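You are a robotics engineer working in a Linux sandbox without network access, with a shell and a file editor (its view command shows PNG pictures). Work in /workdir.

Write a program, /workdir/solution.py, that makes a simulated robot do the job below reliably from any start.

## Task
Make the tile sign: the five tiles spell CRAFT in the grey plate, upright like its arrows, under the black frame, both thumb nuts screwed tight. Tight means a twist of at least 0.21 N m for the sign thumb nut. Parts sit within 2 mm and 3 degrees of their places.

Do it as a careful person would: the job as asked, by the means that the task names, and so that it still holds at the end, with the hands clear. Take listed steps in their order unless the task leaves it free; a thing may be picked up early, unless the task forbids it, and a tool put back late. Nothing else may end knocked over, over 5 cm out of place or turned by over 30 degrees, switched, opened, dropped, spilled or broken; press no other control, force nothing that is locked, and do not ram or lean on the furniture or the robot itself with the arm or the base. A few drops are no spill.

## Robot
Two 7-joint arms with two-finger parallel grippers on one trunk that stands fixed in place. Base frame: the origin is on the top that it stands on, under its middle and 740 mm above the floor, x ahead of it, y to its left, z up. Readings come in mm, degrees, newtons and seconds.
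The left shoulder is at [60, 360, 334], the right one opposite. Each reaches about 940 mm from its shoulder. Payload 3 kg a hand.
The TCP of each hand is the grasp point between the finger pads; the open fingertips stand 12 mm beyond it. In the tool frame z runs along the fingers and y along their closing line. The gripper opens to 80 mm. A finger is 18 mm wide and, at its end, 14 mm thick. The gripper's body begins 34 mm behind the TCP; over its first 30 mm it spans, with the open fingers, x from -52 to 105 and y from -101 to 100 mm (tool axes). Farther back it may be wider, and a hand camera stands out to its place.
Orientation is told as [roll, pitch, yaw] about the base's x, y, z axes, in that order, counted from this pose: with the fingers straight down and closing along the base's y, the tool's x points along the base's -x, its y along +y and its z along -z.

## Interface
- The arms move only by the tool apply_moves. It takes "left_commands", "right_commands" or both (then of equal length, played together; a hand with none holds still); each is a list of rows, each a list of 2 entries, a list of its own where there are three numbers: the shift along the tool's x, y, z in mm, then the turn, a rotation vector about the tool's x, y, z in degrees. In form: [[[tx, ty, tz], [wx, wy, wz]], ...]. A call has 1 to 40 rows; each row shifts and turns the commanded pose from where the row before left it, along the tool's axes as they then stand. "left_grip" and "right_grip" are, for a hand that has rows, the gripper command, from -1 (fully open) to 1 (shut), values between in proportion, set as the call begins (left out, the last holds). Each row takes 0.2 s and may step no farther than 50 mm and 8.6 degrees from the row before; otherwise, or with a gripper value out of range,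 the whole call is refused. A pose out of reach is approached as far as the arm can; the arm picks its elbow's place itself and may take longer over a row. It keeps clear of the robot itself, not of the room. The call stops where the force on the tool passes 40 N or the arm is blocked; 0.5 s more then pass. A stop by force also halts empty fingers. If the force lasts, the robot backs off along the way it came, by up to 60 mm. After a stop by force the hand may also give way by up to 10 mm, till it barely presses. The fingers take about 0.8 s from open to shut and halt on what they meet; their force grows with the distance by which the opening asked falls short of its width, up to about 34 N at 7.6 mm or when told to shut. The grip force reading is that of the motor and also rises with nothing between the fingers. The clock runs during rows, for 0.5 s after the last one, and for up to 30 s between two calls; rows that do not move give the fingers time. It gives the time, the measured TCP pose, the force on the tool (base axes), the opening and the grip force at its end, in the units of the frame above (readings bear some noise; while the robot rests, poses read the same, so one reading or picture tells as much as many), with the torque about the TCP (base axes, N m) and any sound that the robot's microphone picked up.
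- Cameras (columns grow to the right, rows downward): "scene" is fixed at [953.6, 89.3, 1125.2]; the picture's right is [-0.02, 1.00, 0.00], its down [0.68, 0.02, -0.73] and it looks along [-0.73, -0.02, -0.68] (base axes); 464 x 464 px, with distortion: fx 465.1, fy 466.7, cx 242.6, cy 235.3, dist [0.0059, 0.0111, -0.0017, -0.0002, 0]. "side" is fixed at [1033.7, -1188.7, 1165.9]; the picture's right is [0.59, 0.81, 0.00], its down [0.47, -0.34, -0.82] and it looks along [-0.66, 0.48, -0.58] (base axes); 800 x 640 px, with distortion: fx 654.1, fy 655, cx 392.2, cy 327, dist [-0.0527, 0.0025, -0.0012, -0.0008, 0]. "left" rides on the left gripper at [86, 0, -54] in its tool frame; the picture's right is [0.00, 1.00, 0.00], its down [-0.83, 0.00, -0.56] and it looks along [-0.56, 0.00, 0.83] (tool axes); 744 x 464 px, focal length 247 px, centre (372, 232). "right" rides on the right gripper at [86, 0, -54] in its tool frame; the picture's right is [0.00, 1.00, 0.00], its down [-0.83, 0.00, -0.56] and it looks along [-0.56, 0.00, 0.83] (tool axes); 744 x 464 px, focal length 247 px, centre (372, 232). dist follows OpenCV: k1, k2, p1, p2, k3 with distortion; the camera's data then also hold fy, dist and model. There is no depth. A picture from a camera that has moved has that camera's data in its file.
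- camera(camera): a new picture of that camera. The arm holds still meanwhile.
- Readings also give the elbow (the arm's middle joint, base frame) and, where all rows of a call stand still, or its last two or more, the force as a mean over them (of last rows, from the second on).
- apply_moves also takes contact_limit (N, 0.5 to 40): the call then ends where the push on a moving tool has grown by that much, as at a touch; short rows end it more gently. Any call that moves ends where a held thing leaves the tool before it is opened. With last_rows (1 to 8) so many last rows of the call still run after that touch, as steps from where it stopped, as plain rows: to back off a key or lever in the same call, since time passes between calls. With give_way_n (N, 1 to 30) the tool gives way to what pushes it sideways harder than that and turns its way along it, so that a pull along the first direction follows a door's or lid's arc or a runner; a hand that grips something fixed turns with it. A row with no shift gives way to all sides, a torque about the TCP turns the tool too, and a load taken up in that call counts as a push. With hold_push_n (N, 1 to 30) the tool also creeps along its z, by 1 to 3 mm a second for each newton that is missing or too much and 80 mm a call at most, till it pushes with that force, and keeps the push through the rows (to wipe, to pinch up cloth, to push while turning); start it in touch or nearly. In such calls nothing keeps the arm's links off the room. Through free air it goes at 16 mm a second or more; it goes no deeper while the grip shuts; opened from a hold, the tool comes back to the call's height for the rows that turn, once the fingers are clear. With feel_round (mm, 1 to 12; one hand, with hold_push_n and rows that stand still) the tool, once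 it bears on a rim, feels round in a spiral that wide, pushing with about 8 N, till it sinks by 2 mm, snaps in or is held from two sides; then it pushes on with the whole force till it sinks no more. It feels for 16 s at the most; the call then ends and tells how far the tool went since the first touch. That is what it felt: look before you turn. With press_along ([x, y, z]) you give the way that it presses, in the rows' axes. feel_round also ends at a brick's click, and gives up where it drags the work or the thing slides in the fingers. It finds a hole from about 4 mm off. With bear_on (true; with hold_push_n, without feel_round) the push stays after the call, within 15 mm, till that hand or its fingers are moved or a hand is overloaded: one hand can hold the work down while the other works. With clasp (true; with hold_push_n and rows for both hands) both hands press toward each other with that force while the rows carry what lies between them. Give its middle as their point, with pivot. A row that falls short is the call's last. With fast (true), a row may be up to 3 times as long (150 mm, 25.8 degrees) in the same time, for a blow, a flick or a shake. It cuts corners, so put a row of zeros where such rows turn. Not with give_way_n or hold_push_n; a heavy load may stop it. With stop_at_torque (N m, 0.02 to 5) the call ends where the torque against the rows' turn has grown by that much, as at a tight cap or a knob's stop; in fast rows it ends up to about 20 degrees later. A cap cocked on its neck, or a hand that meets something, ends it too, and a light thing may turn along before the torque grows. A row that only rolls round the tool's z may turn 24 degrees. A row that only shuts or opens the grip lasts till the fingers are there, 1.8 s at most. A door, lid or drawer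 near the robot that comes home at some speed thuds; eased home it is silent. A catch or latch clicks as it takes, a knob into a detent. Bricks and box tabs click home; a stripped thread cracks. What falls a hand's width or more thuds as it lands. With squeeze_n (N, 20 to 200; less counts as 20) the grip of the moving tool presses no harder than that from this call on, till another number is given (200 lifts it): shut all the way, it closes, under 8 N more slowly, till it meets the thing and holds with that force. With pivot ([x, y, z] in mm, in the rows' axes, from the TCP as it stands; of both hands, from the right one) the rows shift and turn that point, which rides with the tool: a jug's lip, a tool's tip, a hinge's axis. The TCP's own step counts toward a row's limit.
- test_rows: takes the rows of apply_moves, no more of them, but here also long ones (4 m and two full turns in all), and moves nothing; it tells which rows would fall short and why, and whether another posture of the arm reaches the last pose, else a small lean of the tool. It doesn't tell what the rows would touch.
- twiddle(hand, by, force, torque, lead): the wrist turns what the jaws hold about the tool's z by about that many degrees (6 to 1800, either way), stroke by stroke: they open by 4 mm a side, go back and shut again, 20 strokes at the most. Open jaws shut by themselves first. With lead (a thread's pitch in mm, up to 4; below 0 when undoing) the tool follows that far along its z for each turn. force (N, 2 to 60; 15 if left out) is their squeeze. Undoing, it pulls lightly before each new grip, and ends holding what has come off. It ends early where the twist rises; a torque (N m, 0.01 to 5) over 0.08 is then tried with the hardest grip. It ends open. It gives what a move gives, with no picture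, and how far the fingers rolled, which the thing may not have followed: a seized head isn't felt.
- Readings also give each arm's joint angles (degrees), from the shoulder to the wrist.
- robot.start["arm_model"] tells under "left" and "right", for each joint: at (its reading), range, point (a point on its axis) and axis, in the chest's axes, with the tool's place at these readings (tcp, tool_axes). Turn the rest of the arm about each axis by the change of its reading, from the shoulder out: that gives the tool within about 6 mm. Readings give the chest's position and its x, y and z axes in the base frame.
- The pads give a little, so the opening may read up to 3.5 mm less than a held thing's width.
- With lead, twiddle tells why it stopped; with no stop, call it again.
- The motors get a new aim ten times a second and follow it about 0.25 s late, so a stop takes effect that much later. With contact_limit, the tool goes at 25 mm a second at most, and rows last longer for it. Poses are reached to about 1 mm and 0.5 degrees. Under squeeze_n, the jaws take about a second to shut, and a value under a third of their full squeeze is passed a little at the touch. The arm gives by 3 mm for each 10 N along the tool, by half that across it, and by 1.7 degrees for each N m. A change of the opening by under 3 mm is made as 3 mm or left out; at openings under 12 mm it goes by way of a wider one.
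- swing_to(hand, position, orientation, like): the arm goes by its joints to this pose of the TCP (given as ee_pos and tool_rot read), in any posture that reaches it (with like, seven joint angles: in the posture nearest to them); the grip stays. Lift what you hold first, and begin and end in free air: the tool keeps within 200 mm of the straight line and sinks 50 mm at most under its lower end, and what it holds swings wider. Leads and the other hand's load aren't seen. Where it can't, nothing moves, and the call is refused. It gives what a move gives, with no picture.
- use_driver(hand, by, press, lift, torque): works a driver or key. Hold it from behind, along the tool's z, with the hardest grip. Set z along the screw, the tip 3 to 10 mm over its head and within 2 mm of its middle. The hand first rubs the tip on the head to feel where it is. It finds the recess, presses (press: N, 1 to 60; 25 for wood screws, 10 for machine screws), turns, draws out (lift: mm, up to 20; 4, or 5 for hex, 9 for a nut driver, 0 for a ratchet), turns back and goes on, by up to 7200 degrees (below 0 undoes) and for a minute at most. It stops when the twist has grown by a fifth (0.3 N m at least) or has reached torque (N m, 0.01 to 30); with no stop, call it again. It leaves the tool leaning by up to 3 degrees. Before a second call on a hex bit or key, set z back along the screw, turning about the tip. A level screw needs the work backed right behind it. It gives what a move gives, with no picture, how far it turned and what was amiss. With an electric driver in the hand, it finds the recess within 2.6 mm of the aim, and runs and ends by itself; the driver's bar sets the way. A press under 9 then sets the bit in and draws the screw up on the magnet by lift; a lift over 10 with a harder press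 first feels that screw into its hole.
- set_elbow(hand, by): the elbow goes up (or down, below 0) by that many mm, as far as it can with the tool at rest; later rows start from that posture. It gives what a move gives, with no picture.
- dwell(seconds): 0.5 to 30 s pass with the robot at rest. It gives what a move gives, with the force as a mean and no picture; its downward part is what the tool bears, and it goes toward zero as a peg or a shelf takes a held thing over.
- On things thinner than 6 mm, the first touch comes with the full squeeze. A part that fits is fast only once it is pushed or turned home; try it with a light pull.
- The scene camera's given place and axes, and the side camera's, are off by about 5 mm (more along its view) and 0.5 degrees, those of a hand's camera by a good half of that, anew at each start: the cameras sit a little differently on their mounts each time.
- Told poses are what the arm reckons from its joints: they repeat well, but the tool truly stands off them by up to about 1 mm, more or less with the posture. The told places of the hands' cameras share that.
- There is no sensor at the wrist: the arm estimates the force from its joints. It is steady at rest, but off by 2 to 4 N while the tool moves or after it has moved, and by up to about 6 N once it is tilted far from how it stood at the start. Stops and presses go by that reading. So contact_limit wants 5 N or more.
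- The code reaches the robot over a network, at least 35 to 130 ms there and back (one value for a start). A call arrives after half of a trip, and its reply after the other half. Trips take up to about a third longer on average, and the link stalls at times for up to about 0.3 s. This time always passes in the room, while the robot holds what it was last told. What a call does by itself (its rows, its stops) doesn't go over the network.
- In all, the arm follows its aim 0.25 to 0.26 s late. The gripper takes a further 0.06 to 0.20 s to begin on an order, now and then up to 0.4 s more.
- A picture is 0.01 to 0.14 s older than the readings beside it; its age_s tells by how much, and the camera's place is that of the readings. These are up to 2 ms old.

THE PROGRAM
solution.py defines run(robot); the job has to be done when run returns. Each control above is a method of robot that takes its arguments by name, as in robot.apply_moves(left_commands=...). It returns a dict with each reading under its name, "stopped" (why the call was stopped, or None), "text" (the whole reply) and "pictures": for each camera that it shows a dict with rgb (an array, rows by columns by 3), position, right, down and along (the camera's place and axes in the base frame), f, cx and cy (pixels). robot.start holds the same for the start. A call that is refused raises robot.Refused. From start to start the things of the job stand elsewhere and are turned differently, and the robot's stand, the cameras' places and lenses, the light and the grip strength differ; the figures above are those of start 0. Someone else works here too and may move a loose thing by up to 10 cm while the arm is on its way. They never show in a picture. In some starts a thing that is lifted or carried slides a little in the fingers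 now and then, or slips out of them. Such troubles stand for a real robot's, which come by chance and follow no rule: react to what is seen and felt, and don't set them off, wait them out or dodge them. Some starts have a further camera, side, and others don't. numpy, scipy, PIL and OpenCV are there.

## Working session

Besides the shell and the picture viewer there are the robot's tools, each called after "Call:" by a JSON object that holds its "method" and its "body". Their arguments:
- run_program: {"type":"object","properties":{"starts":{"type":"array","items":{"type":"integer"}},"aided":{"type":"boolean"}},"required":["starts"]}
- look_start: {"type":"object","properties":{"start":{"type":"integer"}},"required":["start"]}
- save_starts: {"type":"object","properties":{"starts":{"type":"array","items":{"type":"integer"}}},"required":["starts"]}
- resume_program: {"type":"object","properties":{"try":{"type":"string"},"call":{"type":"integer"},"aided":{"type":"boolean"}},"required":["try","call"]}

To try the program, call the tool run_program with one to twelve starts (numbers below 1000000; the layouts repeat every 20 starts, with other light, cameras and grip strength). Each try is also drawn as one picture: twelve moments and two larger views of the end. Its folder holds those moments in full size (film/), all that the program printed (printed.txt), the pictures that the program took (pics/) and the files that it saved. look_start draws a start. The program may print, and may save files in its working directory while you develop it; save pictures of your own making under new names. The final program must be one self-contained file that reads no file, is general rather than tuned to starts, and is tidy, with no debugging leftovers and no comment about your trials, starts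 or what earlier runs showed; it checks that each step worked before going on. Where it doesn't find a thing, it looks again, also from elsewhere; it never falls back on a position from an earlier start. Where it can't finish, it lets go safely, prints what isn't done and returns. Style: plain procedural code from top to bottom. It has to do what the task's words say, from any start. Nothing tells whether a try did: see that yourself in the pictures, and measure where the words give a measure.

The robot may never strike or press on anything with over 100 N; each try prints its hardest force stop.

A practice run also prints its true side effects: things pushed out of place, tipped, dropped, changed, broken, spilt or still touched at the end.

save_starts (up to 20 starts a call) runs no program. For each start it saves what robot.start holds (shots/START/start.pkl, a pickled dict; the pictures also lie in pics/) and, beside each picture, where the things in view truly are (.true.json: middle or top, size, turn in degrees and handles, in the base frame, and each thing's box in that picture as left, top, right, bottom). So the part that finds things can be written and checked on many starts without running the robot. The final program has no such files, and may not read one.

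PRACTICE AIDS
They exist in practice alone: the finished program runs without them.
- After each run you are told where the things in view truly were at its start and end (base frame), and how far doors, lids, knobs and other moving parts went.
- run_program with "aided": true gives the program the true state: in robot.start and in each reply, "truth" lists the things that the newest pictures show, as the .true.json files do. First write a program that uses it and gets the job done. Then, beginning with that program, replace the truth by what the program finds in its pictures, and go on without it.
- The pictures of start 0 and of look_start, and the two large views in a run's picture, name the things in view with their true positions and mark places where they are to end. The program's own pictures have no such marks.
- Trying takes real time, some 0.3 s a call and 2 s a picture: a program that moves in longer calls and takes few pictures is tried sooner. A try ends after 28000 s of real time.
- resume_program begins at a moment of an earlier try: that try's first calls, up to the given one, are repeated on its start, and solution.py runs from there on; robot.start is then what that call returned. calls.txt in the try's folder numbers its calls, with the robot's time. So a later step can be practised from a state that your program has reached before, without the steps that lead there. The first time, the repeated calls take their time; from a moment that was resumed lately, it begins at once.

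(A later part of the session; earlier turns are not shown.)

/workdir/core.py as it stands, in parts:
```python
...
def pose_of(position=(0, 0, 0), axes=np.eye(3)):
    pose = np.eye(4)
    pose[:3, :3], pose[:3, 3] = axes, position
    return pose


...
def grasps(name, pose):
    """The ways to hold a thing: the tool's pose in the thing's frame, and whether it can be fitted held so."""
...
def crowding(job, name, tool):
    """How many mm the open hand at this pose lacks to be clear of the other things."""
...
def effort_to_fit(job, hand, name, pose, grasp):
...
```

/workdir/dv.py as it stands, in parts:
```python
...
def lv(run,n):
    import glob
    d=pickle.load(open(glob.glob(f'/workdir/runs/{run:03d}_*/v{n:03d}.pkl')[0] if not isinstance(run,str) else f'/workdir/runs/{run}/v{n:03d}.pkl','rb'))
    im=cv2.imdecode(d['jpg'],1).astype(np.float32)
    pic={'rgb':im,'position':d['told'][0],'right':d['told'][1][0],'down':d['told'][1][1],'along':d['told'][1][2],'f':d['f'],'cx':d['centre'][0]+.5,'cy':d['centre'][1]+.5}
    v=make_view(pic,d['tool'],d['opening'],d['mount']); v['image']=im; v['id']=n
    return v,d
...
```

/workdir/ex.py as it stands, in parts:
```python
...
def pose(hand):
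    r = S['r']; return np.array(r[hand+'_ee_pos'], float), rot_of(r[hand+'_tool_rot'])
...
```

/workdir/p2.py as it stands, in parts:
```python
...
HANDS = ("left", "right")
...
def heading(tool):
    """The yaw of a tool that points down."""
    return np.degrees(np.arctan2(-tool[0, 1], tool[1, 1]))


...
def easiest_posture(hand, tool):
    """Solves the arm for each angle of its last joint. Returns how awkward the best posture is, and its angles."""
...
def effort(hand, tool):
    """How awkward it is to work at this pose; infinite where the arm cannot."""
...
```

```bash
cd /workdir && cat > an.py <<'E'
import sys,glob,re
for rd in sorted(sum([glob.glob('/workdir/runs/%s*'%a) for a in sys.argv[1:]],[])):
    out=[];cur='ready';ev=[]
    def flush():
        global ev
        if ev:
            c=[]
            for e in ev:
                if c and c[-1][0]==e: c[-1][1]+=1
                else: c.append([e,1])
            out.append(cur+':'+','.join(e+('*%d'%n if n>1 else '') for e,n in c))
        ev=[]
    first=True
    for l in open(rd+'/printed.txt'):
        s=l.strip()
        if s.startswith('>bring') or s.startswith('>tighten'):
            flush(); cur=('t-' if 'tighten' in s else '')+s.split()[1]
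        elif 'held thing left' in s: ev.append('DROP')
        elif 'REFUSED' in s: ev.append('refused')
        elif s.startswith('pick_up') and 'None' in s: ev.append('repick')
        elif s.startswith('>set_down'): ev.append('down')
        elif s.startswith('>survey') and cur!='ready': ev.append('survey')
        elif re.match(r'(see_in_hand|see_plate|see_frame_in_hand|check_\w+|see_on_stud|calibrate|screw_down|lay_\w+|set_nut) .*= False',s): ev.append('!'+s.split()[0])
        elif s.startswith('spot') and '140 = None' in s: ev.append('unseen')
        elif s.startswith('sink') and cur in('frame','first','second') : ev.append('sink%.1f'%float(s.split()[-1]))
        elif 'STOP' in s and 'touch was asked' not in s: ev.append('STOP['+s.split('STOP')[1][:50]+']')
        elif s.startswith('twist_borne'): ev.append('tw')
    flush()
    print(rd.split('/')[-1],' | '.join(out))
E
python3 an.py 033 035
```

```text
033_start1 C:STOP[ stopped in row 5 (right hand): the force on the t] | R:refused*3,STOP[ stopped in row 5 (right hand): the force on the t] | A:refused*3,STOP[ stopped in row 5 (right hand): the force on the t] | F:STOP[ stopped in row 5 (right hand): the force on the t] | T:down,STOP[ stopped in row 7 (left hand): the force on the to],STOP[ stopped in row 5 (right hand): the force on the t] | frame:sink0.4,sink0.2 | first:STOP[ stopped in row 5 (left hand): the force on the to],sink2.9 | t-first:tw*3 | second:STOP[ stopped in row 5 (right hand): the force on the t],sink2.4 | t-second:tw*2
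033_start13 C:refused*3,!see_in_hand | R:!see_in_hand | A:!see_in_hand | F:refused*3,!see_in_hand | T:!see_in_hand | frame:sink-0.1,sink0.4 | first:STOP[ stopped in row 5 (left hand): the force on the to],sink8.0,STOP[ stopped in row 5 (left hand): the force on the to],sink3.1,!see_on_stud,!check_nut,STOP[ stopped in row 5 (left hand): the force on the to],sink2.4 | t-first:tw*2 | second:STOP[ stopped in row 5 (left hand): the force on the to],sink3.0 | t-second:tw*2
033_start14 R:!see_in_hand,STOP[ stopped in row 5 (right hand): the force on the t] | A:!see_in_hand | F:refused*3 | frame:!see_frame_in_hand,!lay_frame,down,sink3.0,STOP[ stopped in row 3 (right hand): the force on the t],sink4.6,sink-0.2,sink-0.4 | first:STOP[ stopped in row 5 (right hand): the force on the t],sink3.0 | t-first:tw*5 | second:STOP[ stopped in row 5 (left hand): the force on the to],sink2.9 | t-second:tw*4
033_start16 R:!see_in_hand,STOP[ stopped in row 5 (left hand): the force on the to] | A:!see_in_hand | T:!see_in_hand,STOP[ stopped in row 5 (left hand): the force on the to] | frame:sink-0.2,sink0.5 | first:STOP[ stopped in row 5 (right hand): the force on the t],sink3.0 | t-first:tw*13 | second:STOP[ stopped in row 5 (right hand): the force on the t],sink6.0,STOP[ stopped in row 4 (right hand): the force on the t],sink7.6,STOP[ stopped in row 5 (right hand): the force on the t],sink1.8 | t-second:tw*3
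033_start17 A:!see_in_hand | F:refused*3,!see_in_hand,STOP[ stopped in row 5 (left hand): the force on the to] | T:!see_in_hand,STOP[ stopped in row 5 (left hand): the force on the to] | frame:sink0.2,sink0.1 | first:STOP[ stopped in row 5 (left hand): the force on the to],sink2.7 | t-first:tw*7 | second:sink2.9 | t-second:tw*4
033_start18 C:!see_in_hand | R:!see_in_hand | A:!see_in_hand,STOP[ stopped in row 5 (right hand): the force on the t] | F:refused*3,!see_in_hand,STOP[ stopped in row 5 (right hand): the force on the t] | frame:STOP[ stopped in row 3 (right hand): the force on the t],sink4.3,sink0.2,sink0.0 | first:!see_in_hand,STOP[ stopped in row 5 (left hand): the force on the to],sink2.9 | t-first:tw*7,!see_plate*2 | second:repick,unseen*3,repick,survey,repick,unseen*3,repick,survey,repick*3,unseen*2,repick,survey
033_start20 C:!see_in_hand,STOP[ stopped in row 5 (right hand): the force on the t] | R:!see_in_hand | A:!see_in_hand*2,!lay_tile,down,DROP,unseen*3,repick,survey,repick,down,DROP,unseen*3,repick,survey,!lay_tile,down,STOP[ stopped in row 7 (left hand): the force on the to],DROP,!lay_tile,!see_in_hand,STOP[ stopped in row 5 (left hand): the force on the to] | F:down,STOP[ stopped in row 7 (right hand): the force on the t],!see_in_hand,STOP[ stopped in row 5 (left hand): the force on the to] | T:down,STOP[ stopped in row 7 (left hand): the force on the to] | frame:STOP[ stopped in row 3 (right hand): the force on the t],sink4.2,sink-0.1,sink-0.4 | first:refused*3,STOP[ stopped in row 5 (left hand): the force on the to],sink2.9 | t-first:tw*2 | second:STOP[ stopped in row 5 (left hand): the force on the to],sink2.5 | t-second:tw
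033_start6 R:!see_in_hand | F:refused | T:!see_in_hand,STOP[ stopped in row 5 (left hand): the force on the to] | frame:sink0.1,sink0.3 | first:STOP[ stopped in row 5 (left hand): the force on the to],sink3.1 | t-first:tw*5 | second:unseen,repick,STOP[ stopped in row 5 (left hand): the force on the to],sink2.9 | t-second:tw
035_start22 C:!see_in_hand,STOP[ stopped in row 5 (right hand): the force on the t],!see_in_hand | R:!see_in_hand | A:DROP,!lay_tile,down,!see_in_hand,STOP[ stopped in row 5 (right hand): the force on the t] | F:STOP[ stopped in row 5 (left hand): the force on the to] | T:!lay_tile,down,!see_in_hand | frame:sink0.2,sink1.2 | first:refused*2,STOP[ stopped in row 5 (left hand): the force on the to],sink3.2 | t-first:tw*2 | second:repick,STOP[ stopped in row 6 (right hand): the arm was blocke],repick*4,refused*3,STOP[ stopped in row 5 (right hand): the force on the t],sink2.6 | t-second:tw
035_start23 ready:!calibrate | R:!see_in_hand,STOP[ stopped in row 5 (right hand): the force on the t] | F:!see_in_hand,STOP[ stopped in row 5 (right hand): the force on the t] | T:!see_plate | frame:sink0.5,sink0.4 | first:DROP,!set_nut,down,STOP[ stopped in row 5 (right hand): the force on the t],sink3.0 | t-first:tw*3 | second:STOP[ stopped in row 5 (left hand): the force on the to],sink2.7 | t-second:tw
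035_start24 C:refused*2,!see_in_hand | R:!see_in_hand | F:STOP[ stopped in row 5 (left hand): the force on the to] | T:STOP[ stopped in row 5 (left hand): the force on the to] | frame:sink0.3,sink0.2 | first:STOP[ stopped in row 5 (left hand): the force on the to],sink3.5 | t-first:tw*4 | second:refused*3,STOP[ stopped in row 5 (right hand): the force on the t],sink2.2 | t-second:tw
035_start25 A:STOP[ stopped in row 5 (left hand): the force on the to] | F:STOP[ stopped in row 5 (right hand): the force on the t] | T:STOP[ stopped in row 5 (left hand): the force on the to] | frame:sink-0.2,sink0.0 | first:repick,survey,STOP[ stopped in row 5 (right hand): the force on the t],sink2.7 | t-first:tw*5 | second:STOP[ stopped in row 5 (left hand): the force on the to],sink3.4 | t-second:tw*2
035_start27 C:DROP,!lay_tile,down,STOP[ stopped in row 4 (right hand): the force on the t],repick,STOP[ stopped in row 4 (right hand): the force on the t],repick,STOP[ stopped in row 4 (left hand): the force on the to],repick,STOP[ stopped in row 4 (left hand): the force on the to],refused*3,STOP[ stopped in row 5 (left hand): the force on the to] | R:STOP[ stopped in row 5 (right hand): the force on the t] | A:STOP[ stopped in row 5 (left hand): the force on the to] | F:refused*4,!lay_tile,down,refused*2,STOP[ stopped in row 7 (left hand): the force on the to],STOP[ stopped in row 2 (left hand): the force on the to] | frame:STOP[ stopped in row 3 (left hand): the force on the to],sink4.3,STOP[ stopped in row 3 (left hand): the force on the to],sink4.8,sink-0.0,sink0.1 | first:repick*2,STOP[ stopped in row 5 (left hand): the force on the to],sink2.5 | t-first:tw*8 | second:STOP[ stopped in row 5 (left hand): the force on the to],sink2.6 | t-second:tw*4
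035_start28 R:!see_in_hand | A:STOP[ stopped in row 5 (left hand): the force on the to] | F:refused*2 | frame:sink0.4,sink0.1 | first:STOP[ stopped in row 5 (right hand): the force on the t],sink2.8 | t-first:tw*4 | second:repick,STOP[ stopped in row 5 (left hand): the force on the to],sink3.2 | t-second:tw
035_start38 C:!see_in_hand | R:!see_in_hand,STOP[ stopped in row 5 (right hand): the force on the t] | A:!see_in_hand,STOP[ stopped in row 5 (right hand): the force on the t] | F:refused*2,!see_in_hand,STOP[ stopped in row 5 (right hand): the force on the t] | frame:sink0.3,sink0.4 | first:repick*4,unseen,down,STOP[ stopped in row 7 (right hand): the force on the t],sink3.1,STOP[ stopped in row 5 (left hand): the force on the to],sink2.9 | t-first:tw*5 | second:repick,STOP[ stopped in row 5 (left hand): the force on the to],sink2.4 | t-second:tw*3
035_start40 C:!see_in_hand | R:!see_in_hand | A:STOP[ stopped in row 5 (left hand): the force on the to] | F:down,STOP[ stopped in row 7 (right hand): the force on the t],!see_in_hand,STOP[ stopped in row 5 (left hand): the force on the to] | T:down,STOP[ stopped in row 7 (left hand): the force on the to] | frame:sink-0.1,sink0.3 | first:refused*3,STOP[ stopped in row 5 (left hand): the force on the to],sink2.5 | t-first:tw*2 | second:STOP[ stopped in row 5 (left hand): the force on the to],sink2.5 | t-second:tw
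```

```bash
cd /workdir && sed -i "s/elif 'STOP' in s and 'touch was asked' not in s:/elif 'STOP' in s and 'the force on the' not in s:/" an.py; cat > seg <<'E'
#!/bin/bash
# seg RUN FROM TO [width]
/workdir/lg $1 230 | grep -v '^ *fit\|line_up\|^ *$' | sed -n "/$2/,/$3/p" | sed 's/ M-*[0-9.]* G/ G/; s/STOP row/ST/; s/touch was asked.*//' | cut -c1-${4:-170}
E
chmod +x seg; ./seg 035_start22 '>bring  second' '>set_nut' 220
```

```text
>bring  second nut  
 >pick_up  second nut
   #320 429s l apply T[254.4 -118.1 135.5|-38.0 t0.1] w40.8 q [ 81  14 -13 134   6  32  26] F [1.8, -2.9, -1.7] G0  
   #321 432s l swing T[429.6 390.1 540.7|-0.1 t0.1] w40.8 q [ -4 -32   0 119   0  93  -5] F [1.3, -1.4, -0.1] G0  
  choose_grasp  second nut = (right T[0.0 0.0 3.0|-60.0 t0.0] True) 
  #323 433s r apply T[429.9 -389.8 539.9|-0.0 t0.2] w41.9 q [ -4 -32  -1 119   0  92  -4] F [-0.9, 1.4, -0.7] G0  
  #324 438s r swing T[258.0 -274.9 135.1|-60.0 t0.2] w41.9 q [ -56  -13   69  160 -153  -28 -132] F [-0.1, 0.7, -1.5] G0  
  #326 439s r apply T[258.9 -274.2 65.9|-60.1 t0.2] w41.9 q [-114  -14  122  163 -128  -15 -162] F [0.0, 0.4, 1.7] G0  
  spot  second nut v327 [ 258.73 -274.53   22.35] 25 = P[260.3 -271.9 23.1|-0.0 t0.0] 
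  #329 441s r apply T[260.5 -272.4 66.0|-60.1 t0.2] w41.9 q [-114  -14  122  163 -128  -15 -162] F [-0.1, -1.0, 1.0] G0  
 pick_up  = None 
 >pick_up  second nut
  choose_grasp  second nut = (right T[0.0 0.0 3.0|-90.0 t0.0] True) 
  #332 442s r apply T[260.4 -272.4 66.0|-60.1 t0.2] w41.9 q [-114  -14  122  163 -128  -15 -162] F [-0.1, -0.9, 1.0] G0  
  #334 444s r apply T[260.7 -272.1 65.8|-76.4 t0.2] w41.9 q [-110  -15  117  164 -123  -16 -152] F [-1.0, 0.9, -0.1] G0  ST 6 (right hand): the arm was blocked (arm near the robot's body); the commanded pose is now th
 pick_up  = None 
 >pick_up  second nut
  choose_grasp  second nut = (right T[0.0 0.0 3.0|-30.0 t0.0] True) 
  #336 445s r apply T[260.7 -272.1 65.9|-76.4 t0.2] w41.9 q [-110  -15  117  164 -123  -16 -152] F [-1.0, 1.0, -0.1] G0  
  #338 447s r apply T[260.2 -271.9 66.2|-30.1 t0.2] w41.9 q [-119  -13  129  162 -135  -15 -184] F [0.2, 0.1, 1.3] G0  
  spot  second nut v339 [ 260.26 -271.92   23.1 ] 25 = P[260.1 -272.2 23.0|-0.0 t0.0] 
  #341 449s r apply T[260.2 -271.9 66.2|-30.2 t0.2] w41.9 q [-119  -13  129  162 -135  -15 -184] F [0.2, 0.1, 1.3] G0  
 pick_up  = None 
 >pick_up  second nut
  choose_grasp  second nut = (right T[0.0 0.0 3.0|0.0 t0.0] True) 
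  #344 450s r apply T[260.2 -271.9 66.2|-30.2 t0.2] w41.9 q [-119  -13  129  162 -135  -15 -184] F [0.2, 0.0, 1.2] G0  
  #346 452s r apply T[260.5 -271.9 66.2|0.0 t0.2] w41.9 q [-126  -12  137  160 -143  -14 -204] F [0.1, -0.3, -0.6] G0  
  spot  second nut v347 [ 260.12 -272.17   22.97] 25 = P[259.9 -272.0 22.9|0.0 t0.0] 
  #349 454s r apply T[259.9 -271.9 66.1|0.0 t0.2] w41.9 q [-126  -12  137  160 -143  -14 -204] F [0.4, 1.1, -0.6] G0  
 pick_up  = None 
 >pick_up  second nut
  choose_grasp  second nut = (right T[0.0 0.0 3.0|-120.0 t0.0] True) 
  #352 455s r apply T[259.9 -271.9 66.1|0.0 t0.2] w41.9 q [-126  -12  137  160 -143  -14 -204] F [0.4, 1.0, -0.6] G0  
  #353 457s r apply T[259.5 -271.8 135.6|-0.2 t0.1] w41.9 q [ -50   -9   67  158 -161  -27 -180] F [-0.1, 0.7, -0.8] G0  
  #354 460s r swing T[259.9 -272.0 135.2|-119.9 t0.2] w41.9 q [ -57  -14   71  159 -152  -28  -71] F [0.3, 1.3, 0.4] G0  
  #356 462s r apply T[260.1 -271.9 66.1|-120.1 t0.0] w41.9 q [-112  -14  120  163 -127  -15 -103] F [-1.4, -0.1, -0.3] G0  
  spot  second nut v357 [ 259.9  -272.     22.94] 25 = P[260.4 -272.5 22.5|0.0 t0.0] 
  #359 464s r apply T[260.1 -271.9 66.2|-120.2 t0.0] w41.9 q [-112  -14  120  163 -127  -15 -103] F [-1.3, 0.0, -0.4] G0  
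 pick_up  = None 
 >pick_up  second nut
  choose_grasp  second nut = (right T[0.0 0.0 3.0|30.0 t0.0] True) 
  #362 465s r apply T[260.1 -271.9 66.2|-120.2 t0.0] w41.9 q [-112  -14  120  163 -127  -15 -103] F [-1.3, 0.0, -0.4] G0  
  #363 466s r apply T[260.7 -272.5 135.3|-120.2 t0.1] w41.9 q [ -58  -14   71  160 -150  -28  -74] F [-1.2, -0.1, -0.9] G0  
  #364 474s r swing T[260.5 -272.9 135.3|30.1 t0.2] w41.9 q [ 107  -17  -72  160  146  -29 -144] F [1.1, -0.4, 0.4] G0  
  #366 475s r apply T[260.1 -272.1 65.8|30.0 t0.0] w41.9 q [ 156  -15 -115  165  122  -16 -113] F [-1.0, 0.2, 2.1] G0  
  spot  second nut v367 [ 260.41 -272.45   22.55] 25 = P[260.2 -272.4 22.6|-0.0 t0.0] 
  #369 477s r apply T[260.2 -272.2 66.0|30.0 t0.0] w41.9 q [ 156  -15 -115  165  122  -16 -113] F [-0.9, 0.3, 2.2] G0  
  #371 478s r apply T[260.0 -272.2 39.9|30.0 t0.3] w41.9 q [ 156  -24 -116  173   81  -22  -73] F [-0.7, -0.3, 0.7] G0  
  #372 479s r apply T[260.0 -272.6 25.7|29.9 t0.2] w41.9 q [ 156  -31 -120  173   71  -28  -67] F [-1.1, -0.4, 1.3] G0  
  #373 481s r apply T[260.0 -272.7 25.7|29.9 t0.1] w28.6 q [ 156  -31 -120  173   71  -28  -67] F [-1.2, -0.1, 1.4] G23 [(34.0, -81.0)] 
 pick_up  = (right True) 
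 >set_nut  right
```

```bash
cd /workdir && ./seg 035_start27 '>bring  C' '>bring  R' | sed 's/q \[[^]]*\]//' | head -75
```

```text
>bring  C  
 >pick_up  C
  choose_grasp  C = (right T[0.0 0.0 3.5|-0.0 t0.0] True) 
  #25 63s r apply T[403.5 65.4 135.0|-119.2 t0.2] w65.9  F [0.5, -1.1, 0.2] G0  
  #26 70s r swing T[337.5 321.9 134.6|-1.9 t0.1] w65.9  F [1.5, -1.4, 0.9] G0  
  #28 71s r apply T[277.8 356.6 65.7|-1.9 t0.1] w65.9  F [0.4, -0.9, 0.1] G0  
  spot  C v29 [278.19 356.47  20.1 ] 25 = P[284.2 357.2 24.4|-1.5 t0.0] 
  #31 73s r apply T[284.1 356.6 66.3|-1.4 t0.0] w65.9  F [0.0, -0.7, 0.0] G0  
  #33 74s r apply T[284.4 357.1 41.7|-1.4 t0.0] w65.9  F [1.0, -0.8, 2.1] G0  
  #34 75s r apply T[284.4 357.0 27.4|-1.4 t0.1] w65.9  F [1.3, -1.6, 0.8] G0  
  #35 77s r apply T[284.4 357.1 27.6|-1.4 t0.1] w53.3  F [1.3, -1.6, 0.9] G34 [] 
 pick_up  = (right True) 
 >lay_tile  right
   #37 79s r apply T[312.1 251.9 66.6|20.4 t0.4] w0.0  F [1.5, -0.9, -0.4] G26  ST 6 (right hand): the held thing left the tool; the comman
  sight_load  right T[390.1 -49.7 66.0|83.0 t0.0] = False 
 lay_tile  = False 
 >set_down  right
  #38 80s r apply T[311.9 252.3 66.4|20.4 t0.3] w12.0  F [1.5, 0.1, 0.6] G0  
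  #39 81s r apply T[311.9 251.2 96.8|20.3 t0.4] w12.0  F [1.4, -0.8, -0.8] G0  
 set_down  = None 
 spot  C v40 [311.87 251.84  18.  ] 25 = None 
 spot  C v40 [311.87 251.84  18.  ] 140 = P[302.5 296.0 14.9|7.7 t9.8] 
 >pick_up  C
  choose_grasp  C = (right T[0.0 0.0 3.5|-0.0 t0.0] True) 
  #42 84s r apply T[311.8 251.3 96.4|20.4 t0.3] w66.9  F [1.6, 0.1, -0.5] G0  
  #44 85s r apply T[302.2 286.9 65.9|7.6 t9.7] w66.9  F [2.3, -0.3, 0.6] G0  
  spot  C v45 [302.51 296.03  14.93] 25 = P[302.9 296.2 14.9|7.8 t10.0] 
  #47 87s r apply T[302.7 287.7 66.1|7.8 t10.1] w66.9  F [0.5, -0.4, 0.4] G0  
  #49 88s r apply T[302.5 293.1 32.0|7.8 t10.1] w66.9  F [0.8, -1.7, 0.6] G0  
  #50 90s r apply T[302.4 296.1 20.9|7.8 t10.1] w66.8  F [-0.1, 0.3, 1.5] G0  ST 4 (right hand): 
  #51 91s r apply T[302.4 286.5 65.6|7.8 t10.1] w66.9  F [0.4, -0.5, 0.0] G0  
 pick_up  = None 
 >pick_up  C
  choose_grasp  C = (right T[0.0 0.0 3.5|180.0 t0.0] True) 
  #53 92s r apply T[302.7 286.7 66.0|7.7 t10.1] w66.9  F [-0.5, -1.0, 0.9] G0  
  #54 93s r apply T[325.5 264.0 134.1|7.7 t10.0] w66.9  F [0.6, -0.9, 0.1] G0  
  #55 98s r swing T[325.8 264.6 135.0|-172.0 t9.9] w66.9  F [0.8, -0.6, 0.1] G0  
  #57 99s r apply T[302.7 287.0 65.9|-172.1 t9.8] w66.9  F [1.4, -1.2, 0.5] G0  
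  spot  C v58 [302.92 296.24  14.86] 25 = P[302.1 296.5 14.5|8.0 t10.2] 
  #60 101s r apply T[301.8 287.6 65.9|-172.1 t9.9] w66.9  F [0.9, -1.7, 0.5] G0  
  #62 102s r apply T[301.3 293.5 32.3|-172.1 t10.2] w66.9  F [0.3, 0.5, 2.0] G0  
  #63 104s r apply T[301.6 295.8 21.0|-172.1 t10.2] w66.8  F [0.4, -0.3, 1.4] G0  ST 4 (right hand): 
  #64 105s r apply T[301.5 285.7 65.3|-172.1 t10.3] w66.9  F [0.2, 0.2, -0.1] G0  
 pick_up  = None 
 >pick_up  C
   #65 106s r apply T[324.7 263.8 134.6|-172.1 t10.3] w66.9  F [0.4, -1.0, -0.4] G0  
   #66 110s r swing T[429.7 -389.8 540.3|-0.3 t0.1] w66.9  F [0.4, -1.4, 0.6] G0  
  choose_grasp  C = (left T[0.0 0.0 3.5|180.0 t0.0] True) 
  #68 111s l apply T[429.8 390.1 539.8|-0.0 t0.1] w65.9  F [0.8, -0.2, -0.7] G0  
  #69 115s l swing T[302.0 287.1 135.0|-171.8 t10.5] w65.9  F [0.5, -0.9, 0.8] G0  
  #71 117s l apply T[301.7 287.4 66.1|-171.8 t10.4] w65.9  F [-0.3, -0.3, 0.6] G0  
  spot  C v72 [302.06 296.47  14.51] 25 = P[302.2 296.5 14.6|7.9 t10.4] 
  #74 118s l apply T[301.8 287.4 66.1|-171.8 t10.4] w65.9  F [-0.3, -0.2, 0.6] G0  
  #76 120s l apply T[302.2 293.8 31.1|-171.8 t10.4] w65.9  F [1.0, -0.4, -0.3] G0  
  #77 121s l apply T[302.3 295.7 20.8|-171.8 t10.4] w65.9  F [0.5, -0.8, 2.1] G0  ST 4 (left hand): 
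  #78 122s l apply T[301.6 287.3 65.6|-171.8 t10.5] w65.9  F [0.5, 0.7, -0.7] G0  
 pick_up  = None 
 >pick_up  C
  choose_grasp  C = (left T[0.0 0.0 3.5|-0.0 t0.0] True) 
  #80 123s l apply T[301.9 287.1 65.4|-171.8 t10.4] w65.9  F [0.6, 0.5, -0.7] G0  
  #81 124s l apply T[302.1 286.2 134.2|-172.0 t10.3] w65.9  F [0.9, -0.5, -0.9] G0  
  #82 129s l swing T[302.4 286.6 134.9|8.2 t10.5] w65.9  F [0.8, -0.2, 0.1] G0  
  #84 130s l apply T[301.2 286.9 66.2|8.2 t10.5] w65.9  F [1.0, -0.8, -0.1] G0  
  spot  C v85 [302.17 296.46  14.63] 25 = P[303.0 296.7 14.5|7.6 t9.9] 
  #87 132s l apply T[302.6 287.6 66.1|7.7 t9.8] w65.9  F [0.1, -0.2, 0.1] G0  
  #89 133s l apply T[302.5 294.4 31.9|7.8 t9.8] w65.9  F [-0.4, -0.8, 0.9] G0  
  #90 135s l apply T[303.1 294.8 20.0|7.8 t9.7] w66.1  F [0.2, -0.9, 0.8] G0  ST 4 (left hand): 
  #91 136s l apply T[302.5 295.8 20.6|7.7 t10.1] w53.3  F [0.6, -0.5, -0.1] G33 [] 
 pick_up  = (left True) 
 >lay_tile  left
   #92 138s l apply T[302.4 295.5 134.9|7.7 t10.1] w53.3  F [0.2, -0.8, -2.2] G33  
   #93 REFUSED swing_to it found no way there; nothing moved
   #94 REFUSED swing_to it found no way there; nothing moved
   #95 140s l swing T[456.9 212.9 134.7|-62.0 t21.4] w53.3  F [0.3, -1.0, 0.0] G33  
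   #96 REFUSED swing_to it found no way there; nothing moved
```

```bash
cd /workdir && ./seg 035_start27 '>bring  F' '>bring  T' 200 | grep -v 'apply.*G[0-9]* *$' | head -50; ./seg 035_start27 '>bring  first' '>set_nut' 200 | grep -v 'apply.*G[0-9]* *$' | head -30;  ./seg 035_start25 '>bring  first' '>set_nut' 200 | grep -v 'apply.*G[0-9]* *$' | head -30; ./seg 035_start23 '>calib' '>bring' 200 | grep -v 'apply.*G[0-9]* *$' | sed 's/q \[.*//' | head -50;  ./lg 035_start23 | grep 'fit calib'
```

```text
>bring  F  
 >pick_up  F
  choose_grasp  F = (left T[0.0 0.0 3.5|180.0 t0.0] True) 
  #164 214s l swing T[281.4 446.9 135.1|-91.8 t0.1] w65.2 q [  66   16  -98  157 -147  -30   26] F [0.0, 0.1, 0.2] G0  
  spot  F v167 [281.51 446.79  20.79] 25 = P[285.9 446.8 25.3|88.4 t0.0] 
  #173 221s l apply T[286.4 446.7 28.5|-91.6 t0.1] w53.3 q [ -17   17  -22  162 -112   -7  -18] F [0.6, -0.1, 0.4] G33 [] 
 pick_up  = (left True) 
 >lay_tile  left
   #175 REFUSED swing_to it found no way there; nothing moved
   #176 REFUSED swing_to it found no way there; nothing moved
   #177 224s l swing T[408.0 363.9 135.0|-95.7 t15.0] w53.3 q [  72   16  -87  152 -121  -22   18] F [0.2, -1.1, -1.2] G33  
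   #178 REFUSED swing_to it found no way there; nothing moved
   #179 225s l swing T[452.6 317.3 135.4|-96.4 t20.4] w53.3 q [  73   18  -80  149 -110  -18   15] F [0.3, 0.3, -0.3] G33  
   #180 REFUSED swing_to it found no way there; nothing moved
  sight_load  left T[411.4 122.6 66.0|-97.0 t0.0] = False 
 lay_tile  = False 
 >set_down  left
  #181 REFUSED swing_to it found no way there; nothing moved
  #182 REFUSED swing_to it found no way there; nothing moved
  #183 227s l swing T[527.8 283.3 135.2|-97.9 t27.6] w53.3 q [ 58  15 -57 146 -82  -4  -8] F [1.2, 0.6, -0.2] G33  
  #184 228s l swing T[566.4 255.3 135.3|-96.9 t26.9] w53.3 q [ 48  15 -40 142 -55   7 -29] F [1.4, 0.5, 0.0] G33  
  #185 230s l swing T[529.5 149.5 135.2|-96.4 t0.0] w53.3 q [ 22  13   2 135  -1  32 -72] F [0.4, 0.5, 0.3] G33  
   #189 235s l apply T[529.9 149.9 16.0|-96.4 t0.1] w53.3 q [ 22  31   2 132  -3  18 -70] F [0.4, 0.3, 0.7] G33  ST 7 (left hand): 
  sink  left 10.15 = 5.85 
   #190 236s l apply T[530.0 149.7 16.0|-96.4 t0.1] w53.3 q [ 22  31   2 132  -3  18 -70] F [0.4, 0.7, 0.4] G33  ST 2 (left hand): 
  sink  left 10.15 = 5.85 
 set_down  = None 
 spot  F v193 [530.02 149.84  12.85] 25 = P[529.5 149.9 10.7|83.4 t0.0] 
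 >pick_up  F
  choose_grasp  F = (left T[0.0 0.0 3.5|180.0 t0.0] True) 
  spot  F v198 [529.51 149.85  10.73] 25 = P[529.5 149.4 10.4|83.6 t0.0] 
  #204 246s l apply T[528.9 149.4 14.0|-96.4 t0.0] w53.3 q [ 22  31   2 132  -4  17 -69] F [1.3, -0.3, -0.2] G34 [] 
 pick_up  = (left True) 
 >lay_tile  left
   see_in_hand  left v207 = True T[-0.5 -0.2 3.9|-180.0 t0.5]
   see_plate  v207 = True P[404.5 65.4 11.1|82.9 t0.0]
  sight_load  left T[411.4 122.6 66.0|-97.0 t0.0] = True 
  sink  left 24.56 7 = 0.74 
 lay_tile  = True 
  spot  F v217 [411.58 123.5   21.38] 20 = P[411.3 122.9 20.9|82.9 t0.0] 
  see_plate  v217 = True P[404.5 65.2 10.9|82.9 t0.0]
 check_tile  left F = True 
bring  = True 
>bring  T  
>bring  first nut  
 >pick_up  first nut
  choose_grasp  first nut = (left T[0.0 0.0 3.0|-60.0 t0.0] True) 
  #333 366s l swing T[399.4 349.8 135.3|-59.9 t0.2] w42.1 q [  3 -11  -1 167   0  24 -58] F [0.7, -0.5, 0.5] G0  
  spot  first nut v336 [389.5  350.01  21.82] 25 = None 
  spot  first nut v336 [389.5  350.01  21.82] 140 = P[387.8 402.6 22.0|0.0 t0.0] 
 pick_up  = None 
 >pick_up  first nut
  choose_grasp  first nut = (left T[0.0 0.0 3.0|-30.0 t0.0] True) 
  spot  first nut v341 [387.82 402.6   21.98] 25 = P[383.4 442.9 22.6|-0.0 t0.0] 
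 pick_up  = None 
 >pick_up  first nut
  choose_grasp  first nut = (left T[0.0 0.0 3.0|-30.0 t0.0] True) 
  spot  first nut v346 [383.4  442.85  22.62] 25 = P[383.2 442.8 23.4|-0.0 t0.0] 
  #352 379s l apply T[383.4 443.1 26.1|-29.9 t0.2] w29.1 q [-11  15   0 164  14   0 -55] F [1.3, -0.9, 0.9] G33 [] 
 pick_up  = (left True) 
 >set_nut  left
>bring  first nut  
 >pick_up  first nut
  choose_grasp  first nut = None 
 pick_up  = None 
 >survey  (first nut)
  #190 234s l swing T[460.2 30.8 300.1|-180.0 t0.0] w30.1 q [  38   -3    2  127    0   56 -141] F [-0.1, 0.8, 1.1] G0  
  spot  first nut v191 (390 30.00 22) 300 0 = None 
  #192 238s l swing T[429.6 390.2 539.8|0.2 t0.3] w30.1 q [ -4 -32  -1 119   0  93  -4] F [1.8, -0.7, 0.3] G0  
  #193 242s r swing T[460.1 -29.5 299.8|-180.0 t0.1] w80.1 q [  29   -3   10  127    1   56 -141] F [0.0, -1.5, 0.8] G0  
  spot  first nut v194 (390 -30.00 22) 300 0 = None 
  #195 246s r swing T[430.4 -390.1 539.7|0.1 t0.1] w80.1 q [ -5 -32   0 119   0  93  -5] F [1.6, 1.2, 0.2] G0  
  #196 248s l swing T[399.6 279.9 300.2|0.1 t0.3] w30.1 q [ 13 -34   0 156   0  58  13] F [1.8, 0.6, 1.4] G0  
  spot  first nut v197 (390 280.00 22) 300 0 = None 
  #198 250s l swing T[430.0 389.9 539.9|-0.0 t0.0] w30.1 q [ -4 -32   0 119   0  93  -4] F [1.1, -1.0, -0.6] G0  
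  #199 252s r swing T[400.3 -280.3 299.4|0.2 t0.1] w80.1 q [ 13 -34   0 156   0  58  13] F [0.7, 0.6, 1.6] G0  
  spot  first nut v200 (390 -280.00 22) 300 0 = None 
  #201 254s r swing T[429.8 -390.0 540.3|0.2 t0.1] w80.1 q [ -4 -32   0 119   0  93  -5] F [0.1, 0.7, -0.2] G0  
  #202 257s l swing T[399.9 120.2 280.3|89.9 t0.2] w30.1 q [-14 -28  48 146  24  56 106] F [0.6, 1.1, 1.1] G0  
  spot  first nut v203 (390 120.00 22) 300 0 = None 
  #204 261s l swing T[429.5 390.1 540.1|0.1 t0.1] w30.1 q [ -5 -32   0 119   0  93  -4] F [1.1, 0.6, -0.3] G0  
  #205 264s r swing T[399.9 -119.6 280.2|-90.3 t0.3] w80.1 q [-13 -28  47 146  24  56 107] F [1.1, -0.5, 1.2] G0  
  spot  first nut v206 (390 -120.00 22) 300 0 = None 
  #207 268s r swing T[429.8 -390.3 540.3|-0.1 t0.1] w80.1 q [ -4 -32   0 119   0  93  -4] F [0.8, -1.1, -0.3] G0  
  #208 271s l swing T[419.9 329.7 280.0|-90.2 t0.2] w30.1 q [  5 -30  -1 156  -1  54 -85] F [2.0, 2.0, 1.4] G0  
  spot  first nut v209 (390 330.00 22) 300 0 = P[245.0 404.3 22.7|-0.0 t0.0] 
 survey  = True 
 >pick_up  first nut
   #210 274s l swing T[430.3 390.2 540.0|-0.1 t0.2] w30.1 q [ -4 -32   0 119   0  93  -5] F [1.3, -0.4, 1.6] G0  
  choose_grasp  first nut = (right T[0.0 0.0 3.0|150.0 t0.0] True) 
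  #213 279s r swing T[348.3 373.5 135.7|149.9 t0.1] w42.0 q [ 67  60   3  53  -3  67 -80] F [0.7, -0.3, 1.1] G0  
>calibrate  left
 #5 25s r swing T[430.1 -390.4 539.7|-0.1 t0.1] w80.0 
 #6 32s l swing T[251.8 -5.2 134.9|23.9 t0.1] w80.0 
 spot  plate v7 [251.75  -5.08  13.34] 40 = None 
 #8 35s l swing T[254.2 -75.3 134.6|-66.1 t0.2] w80.0 
 spot  plate v9 [251.75  -5.08  13.34] 40 = P[253.8 -3.9 12.4|-87.8 t0.2] 
 #10 38s l swing T[254.2 -75.0 134.5|-155.9 t0.3] w80.0 
 spot  plate v11 [251.75  -5.08  13.34] 40 = P[251.1 -4.7 12.7|-87.8 t0.1] 
 #12 42s l swing T[252.0 -4.3 134.6|114.2 t0.3] w80.0 
 spot  plate v13 [251.75  -5.08  13.34] 40 = P[250.6 -2.1 12.7|-87.8 t0.1] 
calibrate  = False (array([0., 0., 0., 0., 0., 0.]), 'P[251.8 -5.1 13.3|-87.8 t0.0]')
>survey  (plate)
 #14 44s l swing T[460.4 30.4 300.6|-179.9 t0.2] w80.0 
 spot  plate v15 (390 30.00 11.00) 300 0 = P[252.4 -62.9 13.0|-88.0 t0.1] 
survey  = True 
>calibrate  left
 #16 52s l swing T[252.0 -63.4 135.0|23.7 t0.2] w80.0 
 spot  plate v17 [252.36 -62.9   12.96] 40 = P[255.3 -58.9 12.5|-87.8 t0.2] 
 #18 55s l swing T[254.6 -133.0 135.0|-66.2 t0.2] w80.0 
 spot  plate v19 [252.36 -62.9   12.96] 40 = P[256.0 -62.0 12.4|-87.8 t0.1] 
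 #20 58s l swing T[254.9 -133.0 134.8|-156.0 t0.2] w80.0 
 spot  plate v21 [252.36 -62.9   12.96] 40 = P[252.8 -62.8 12.6|-87.8 t0.1] 
 #22 61s l swing T[252.7 -62.7 135.4|113.9 t0.1] w80.0 
 spot  plate v23 [252.36 -62.9   12.96] 40 = P[252.4 -59.9 12.4|-87.8 t0.2] 
calibrate  = True (array([-0.9 , -2.26,  0.37, -0.02,  0.17, -0.26]), 'P[254.3 -60.9 11.0|-88.1 t0.0]')
>calibrate  right
 #24 67s l swing T[429.9 389.7 540.3|0.1 t0.3] w80.0 
 #25 69s r swing T[254.5 -60.4 134.8|46.8 t0.1] w80.0 
 spot  plate v26 [254.31 -60.87  11.  ] 40 = P[259.6 -61.7 12.7|-88.1 t0.1] 
 #27 73s r swing T[252.5 9.2 134.7|-43.3 t0.1] w80.0 
 spot  plate v28 [254.31 -60.87  11.  ] 40 = P[254.3 -65.4 13.2|-88.0 t0.3] 
 #29 80s r swing T[252.1 9.0 134.6|-133.4 t0.1] w80.0 
 spot  plate v30 [254.31 -60.87  11.  ] 40 = P[250.5 -60.6 13.0|-88.2 t0.0] 
 #31 83s r swing T[254.1 -61.1 135.4|136.8 t0.1] w80.0 
 spot  plate v32 [254.31 -60.87  11.  ] 40 = P[255.7 -56.2 12.7|-88.1 t0.3] 
calibrate  = True (array([ 3.25, -1.98, -0.07, -0.33, -0.15, -0.1 ]), 'P[255.1 -60.9 11.0|-88.1 t0.0]')
>bring  C  
 fit calibrate (v9 v11 v13) P[252.3 -3.0 11.0|-88.0 t0.0] 0.77 336
 fit calibrate (v17 v19 v21 v23) P[254.3 -60.9 11.0|-88.1 t0.0] 0.97 512
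 fit calibrate (v26 v28 v30 v32) P[255.1 -60.9 11.0|-88.1 t0.0] 0.99 410
```

```bash
cd /workdir && cat > t62.py <<'E'
from dv import *
v,d=lv('035_start22',327); job=d['job']; name='second nut'; pose=pose_of((258.7,-274.5,22.3)); job['where'][name]=pose
for hand in HANDS:
    for g,f in grasps(name,pose):
        t=pose@g; c,q=easiest_posture(hand,t)
        print(hand,int(heading(t)),'%.1f %.1f %.1f'%(effort(hand,t),effort_to_fit(job,hand,name,pose,g),crowding(job,name,t)),None if q is None else np.round(q))
E
python3 t62.py; ./lg 035_start22 250 | grep '#330\|#342\|#350\|#360'; grep -c . runs/035_start22/calls.txt; python3 t33.py
```

```text
left 0 1.7 3.6 0.0 [71. 46.  1. 98. -1. 36. 74.]
left 29 1.9 3.6 0.0 [ 73.  46.  -1.  98.   1.  36. 102.]
left 59 3.6 3.6 0.0 [  36.   58.   42.   95.  -50.   48. -200.]
left 89 2.1 3.6 0.0 [  68.   46.    5.   98.   -6.   36. -194.]
left 119 1.8 3.6 0.0 [  71.   46.    1.   98.   -1.   36. -166.]
left 150 1.7 3.6 0.0 [  71.   46.    1.   98.   -1.   36. -136.]
left 180 1.7 3.6 0.0 [  71.   46.    1.   98.   -1.   36. -106.]
left -149 1.7 3.6 0.0 [ 71.  46.   1.  98.  -1.  36. -76.]
left -120 1.7 3.6 0.0 [ 71.  46.   1.  98.  -1.  36. -46.]
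left -90 1.7 3.6 0.0 [ 71.  46.   1.  98.  -1.  36. -16.]
left -59 1.7 3.6 0.0 [71. 46.  1. 98. -1. 36. 14.]
left -30 1.7 3.6 0.0 [71. 46.  1. 98. -1. 36. 44.]
right 0 3.6 1.3 0.0 [ 44.  16.   0. 164. 120.  -0. -76.]
right 29 3.6 1.3 0.0 [   1.   15.    1.  165. -119.    0.   92.]
right 59 3.7 1.3 0.0 [   1.   15.    1.  165. -119.    0.   62.]
right 89 3.8 1.3 0.0 [   1.   15.    1.  165. -119.    0.   32.]
right 119 4.0 1.3 0.0 [   1.   15.    1.  165. -119.    0.    2.]
right 150 3.8 1.3 0.0 [   1.   15.    1.  165. -119.    0.  -28.]
right 180 3.7 1.3 0.0 [   1.   15.    1.  165. -119.    0.  -58.]
right -149 3.6 1.3 0.0 [   1.   15.    1.  165. -119.    0.  -88.]
right -120 3.6 1.3 0.0 [   1.   15.    1.  165. -119.    0. -118.]
right -90 3.6 1.3 0.0 [   1.   15.    1.  165. -119.    0. -148.]
right -59 3.6 1.3 0.0 [   1.   15.    1.  165. -119.    0. -178.]
right -30 3.6 1.3 0.0 [ 44.  16.   0. 164. 120.  -0. -46.]
420
0 C:r 1.8+2.0 >116 | R:l 1.6+1.1 >23 | A:l 2.0+1.9 >123 | F:r! 2.4+1.3 >112 | T:l! 1.6+1.1 >113 | fra:l 1.2+1.0 | fir:l 2.2+1.1 | sec:lF 3.7+1.7
1 C:r 1.5+0.9 | R:rF 3.8+0.9 | A:rF 3.6+1.0 | F:r 1.7+1.1 >33 | T:l 11.8+1.0 >98 | fra:r 1.2+1.0 | fir:r 1.6+0.8 >20 | sec:l 0.8+0.8
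2 C:r 2.6+1.4 >20 | R:r 1.8+1.3 >32 | A:l 0.8+1.2 | F:l 2.8+1.2 | T:l 0.9+1.2 | fra:l 1.0+1.1 | fir:lF 3.6+1.2 | sec:rF 3.6+1.3
3 C:l 2.6+1.2 | R:r 1.5+1.2 >24 | A:l 1.2+1.2 >10 | F:r 3.1+2.5 >30 | T:l 1.0+1.4 | fra:r 1.0+1.1 | fir:r 1.9+1.1 >85 | sec:l 2.0+1.4 >92
4 C:rF 3.7+1.4 | R:r 1.7+1.3 >45 | A:l 2.0+1.2 >20 | F:l 3.2+1.2 | T:l 1.1+1.3 >10 | fra:l 1.1+1.1 | fir:l 0.9+1.2 | sec:rF 3.5+1.3
5 C:r 1.5+1.3 >20 | R:r 1.7+1.3 >56 | A:l 2.9+1.2 >30 | F:r 3.0+1.2 >30 | T:l 1.5+1.3 >20 | fra:l 1.1+1.1 | fir:r 4.5+1.3 >107 | sec:l 1.9+1.2 >85
6 C:r 1.8+1.0 >44 | R:l 1.7+1.2 | A:l 1.9+1.9 >120 | F:r 3.0+1.2 >56 | T:l 1.6+0.9 >60 | fra:l 1.1+1.1 | fir:l 3.3+0.8 >9 | sec:l 0.8+1.3
7 C:r 2.1+1.0 >69 | R:r 1.0+1.1 | A:l 1.7+1.0 >45 | F:lF 3.6+0.9 | T:l 1.4+0.9 | fra:l 1.1+1.0 | fir:l 1.9+0.7 >122 | sec:l 0.9+1.1 >10
8 C:l 2.2+1.2 | R:r 1.4+1.2 | A:l 1.3+1.2 >10 | F:r 2.8+3.6 >30 | T:l 0.9+1.4 | fra:r 1.0+1.1 | fir:r 1.8+1.1 >55 | sec:l 2.8+1.4 >56
9 C:r 1.9+1.0 >54 | R:l 1.6+1.1 | A:l 2.3+1.0 >39 | F:lF 3.7+1.0 | T:l 1.7+0.9 >58 | fra:l 1.1+1.0 | fir:r 3.0+0.8 >30 | sec:r 2.0+1.4
10 C:lF 3.6+1.1 | R:l 1.4+1.0 | A:l 1.8+0.9 >58 | F:lF 3.5+0.9 | T:l 1.4+0.9 >39 | fra:r 1.3+1.3 >14 | fir:r 1.0+0.9 | sec:l 0.8+0.8
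11 C:r 2.1+1.0 >70 | R:r 1.2+1.1 >10 | A:l 1.8+1.0 >80 | F:lF 3.6+0.9 | T:l 1.5+0.9 >25 | fra:l 1.1+1.0 | fir:l 1.9+0.9 >31 | sec:l 2.2+1.1 >20
12 C:r 3.5+1.1 >65 | R:r 1.0+1.2 | A:l 1.6+0.9 >48 | F:lF 3.5+0.9 | T:l 1.3+0.8 | fra:l 1.6+0.9 >10 | fir:l 1.7+0.7 | sec:l 1.4+1.0 >20
13 C:lF 3.7+1.1 | R:r 1.0+1.2 | A:l 1.6+0.9 >35 | F:lF 3.5+0.9 | T:l 1.3+0.9 | fra:r 1.3+1.3 >14 | fir:l 1.7+0.8 | sec:l 2.3+1.0 >20
14 C:l 2.6+1.1 | R:r 1.5+1.2 | A:r 2.0+1.3 | F:r 2.6+3.6 >30 | T:l 0.9+1.5 | fra:r 1.0+1.1 | fir:r 1.8+1.1 >65 | sec:l 3.5+1.4 >74
15 C:l 2.1+1.4 | R:l 3.1+1.3 >10 | A:l 1.1+1.2 | F:r 2.6+1.2 >20 | T:l 0.9+1.6 | fra:r 1.0+1.1 | fir:r 1.8+1.1 >64 | sec:l 2.0+1.4 >93
16 C:r 1.8+0.9 >56 | R:l 1.8+1.2 | A:l 3.1+1.1 >74 | F:r 2.4+1.2 >47 | T:l 3.2+1.0 >79 | fra:r 1.1+1.1 | fir:r 0.8+0.7 | sec:r 2.0+1.2
17 C:r 2.2+1.1 >29 | R:r 1.0+1.1 | A:l 1.7+1.0 >57 | F:lF 3.7+0.9 | T:l 1.4+1.0 >12 | fra:l 1.2+0.9 | fir:r 0.8+0.9 | sec:l 0.8+1.2
18 C:r 3.1+1.2 >30 | R:r 1.4+1.2 >12 | A:r 1.8+1.2 | F:rF 3.7+2.0 | T:l 1.0+1.4 | fra:r 1.0+1.1 | fir:r 1.9+1.1 >120 | sec:l 1.9+1.4 >95
19 C:r 1.4+0.9 | R:l 2.0+1.4 | A:rF 3.7+1.0 | F:r 1.6+1.1 >47 | T:l 14.9+1.0 >95 | fra:r 1.1+1.0 | fir:l 1.7+0.9 >68 | sec:r 1.5+0.8
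```

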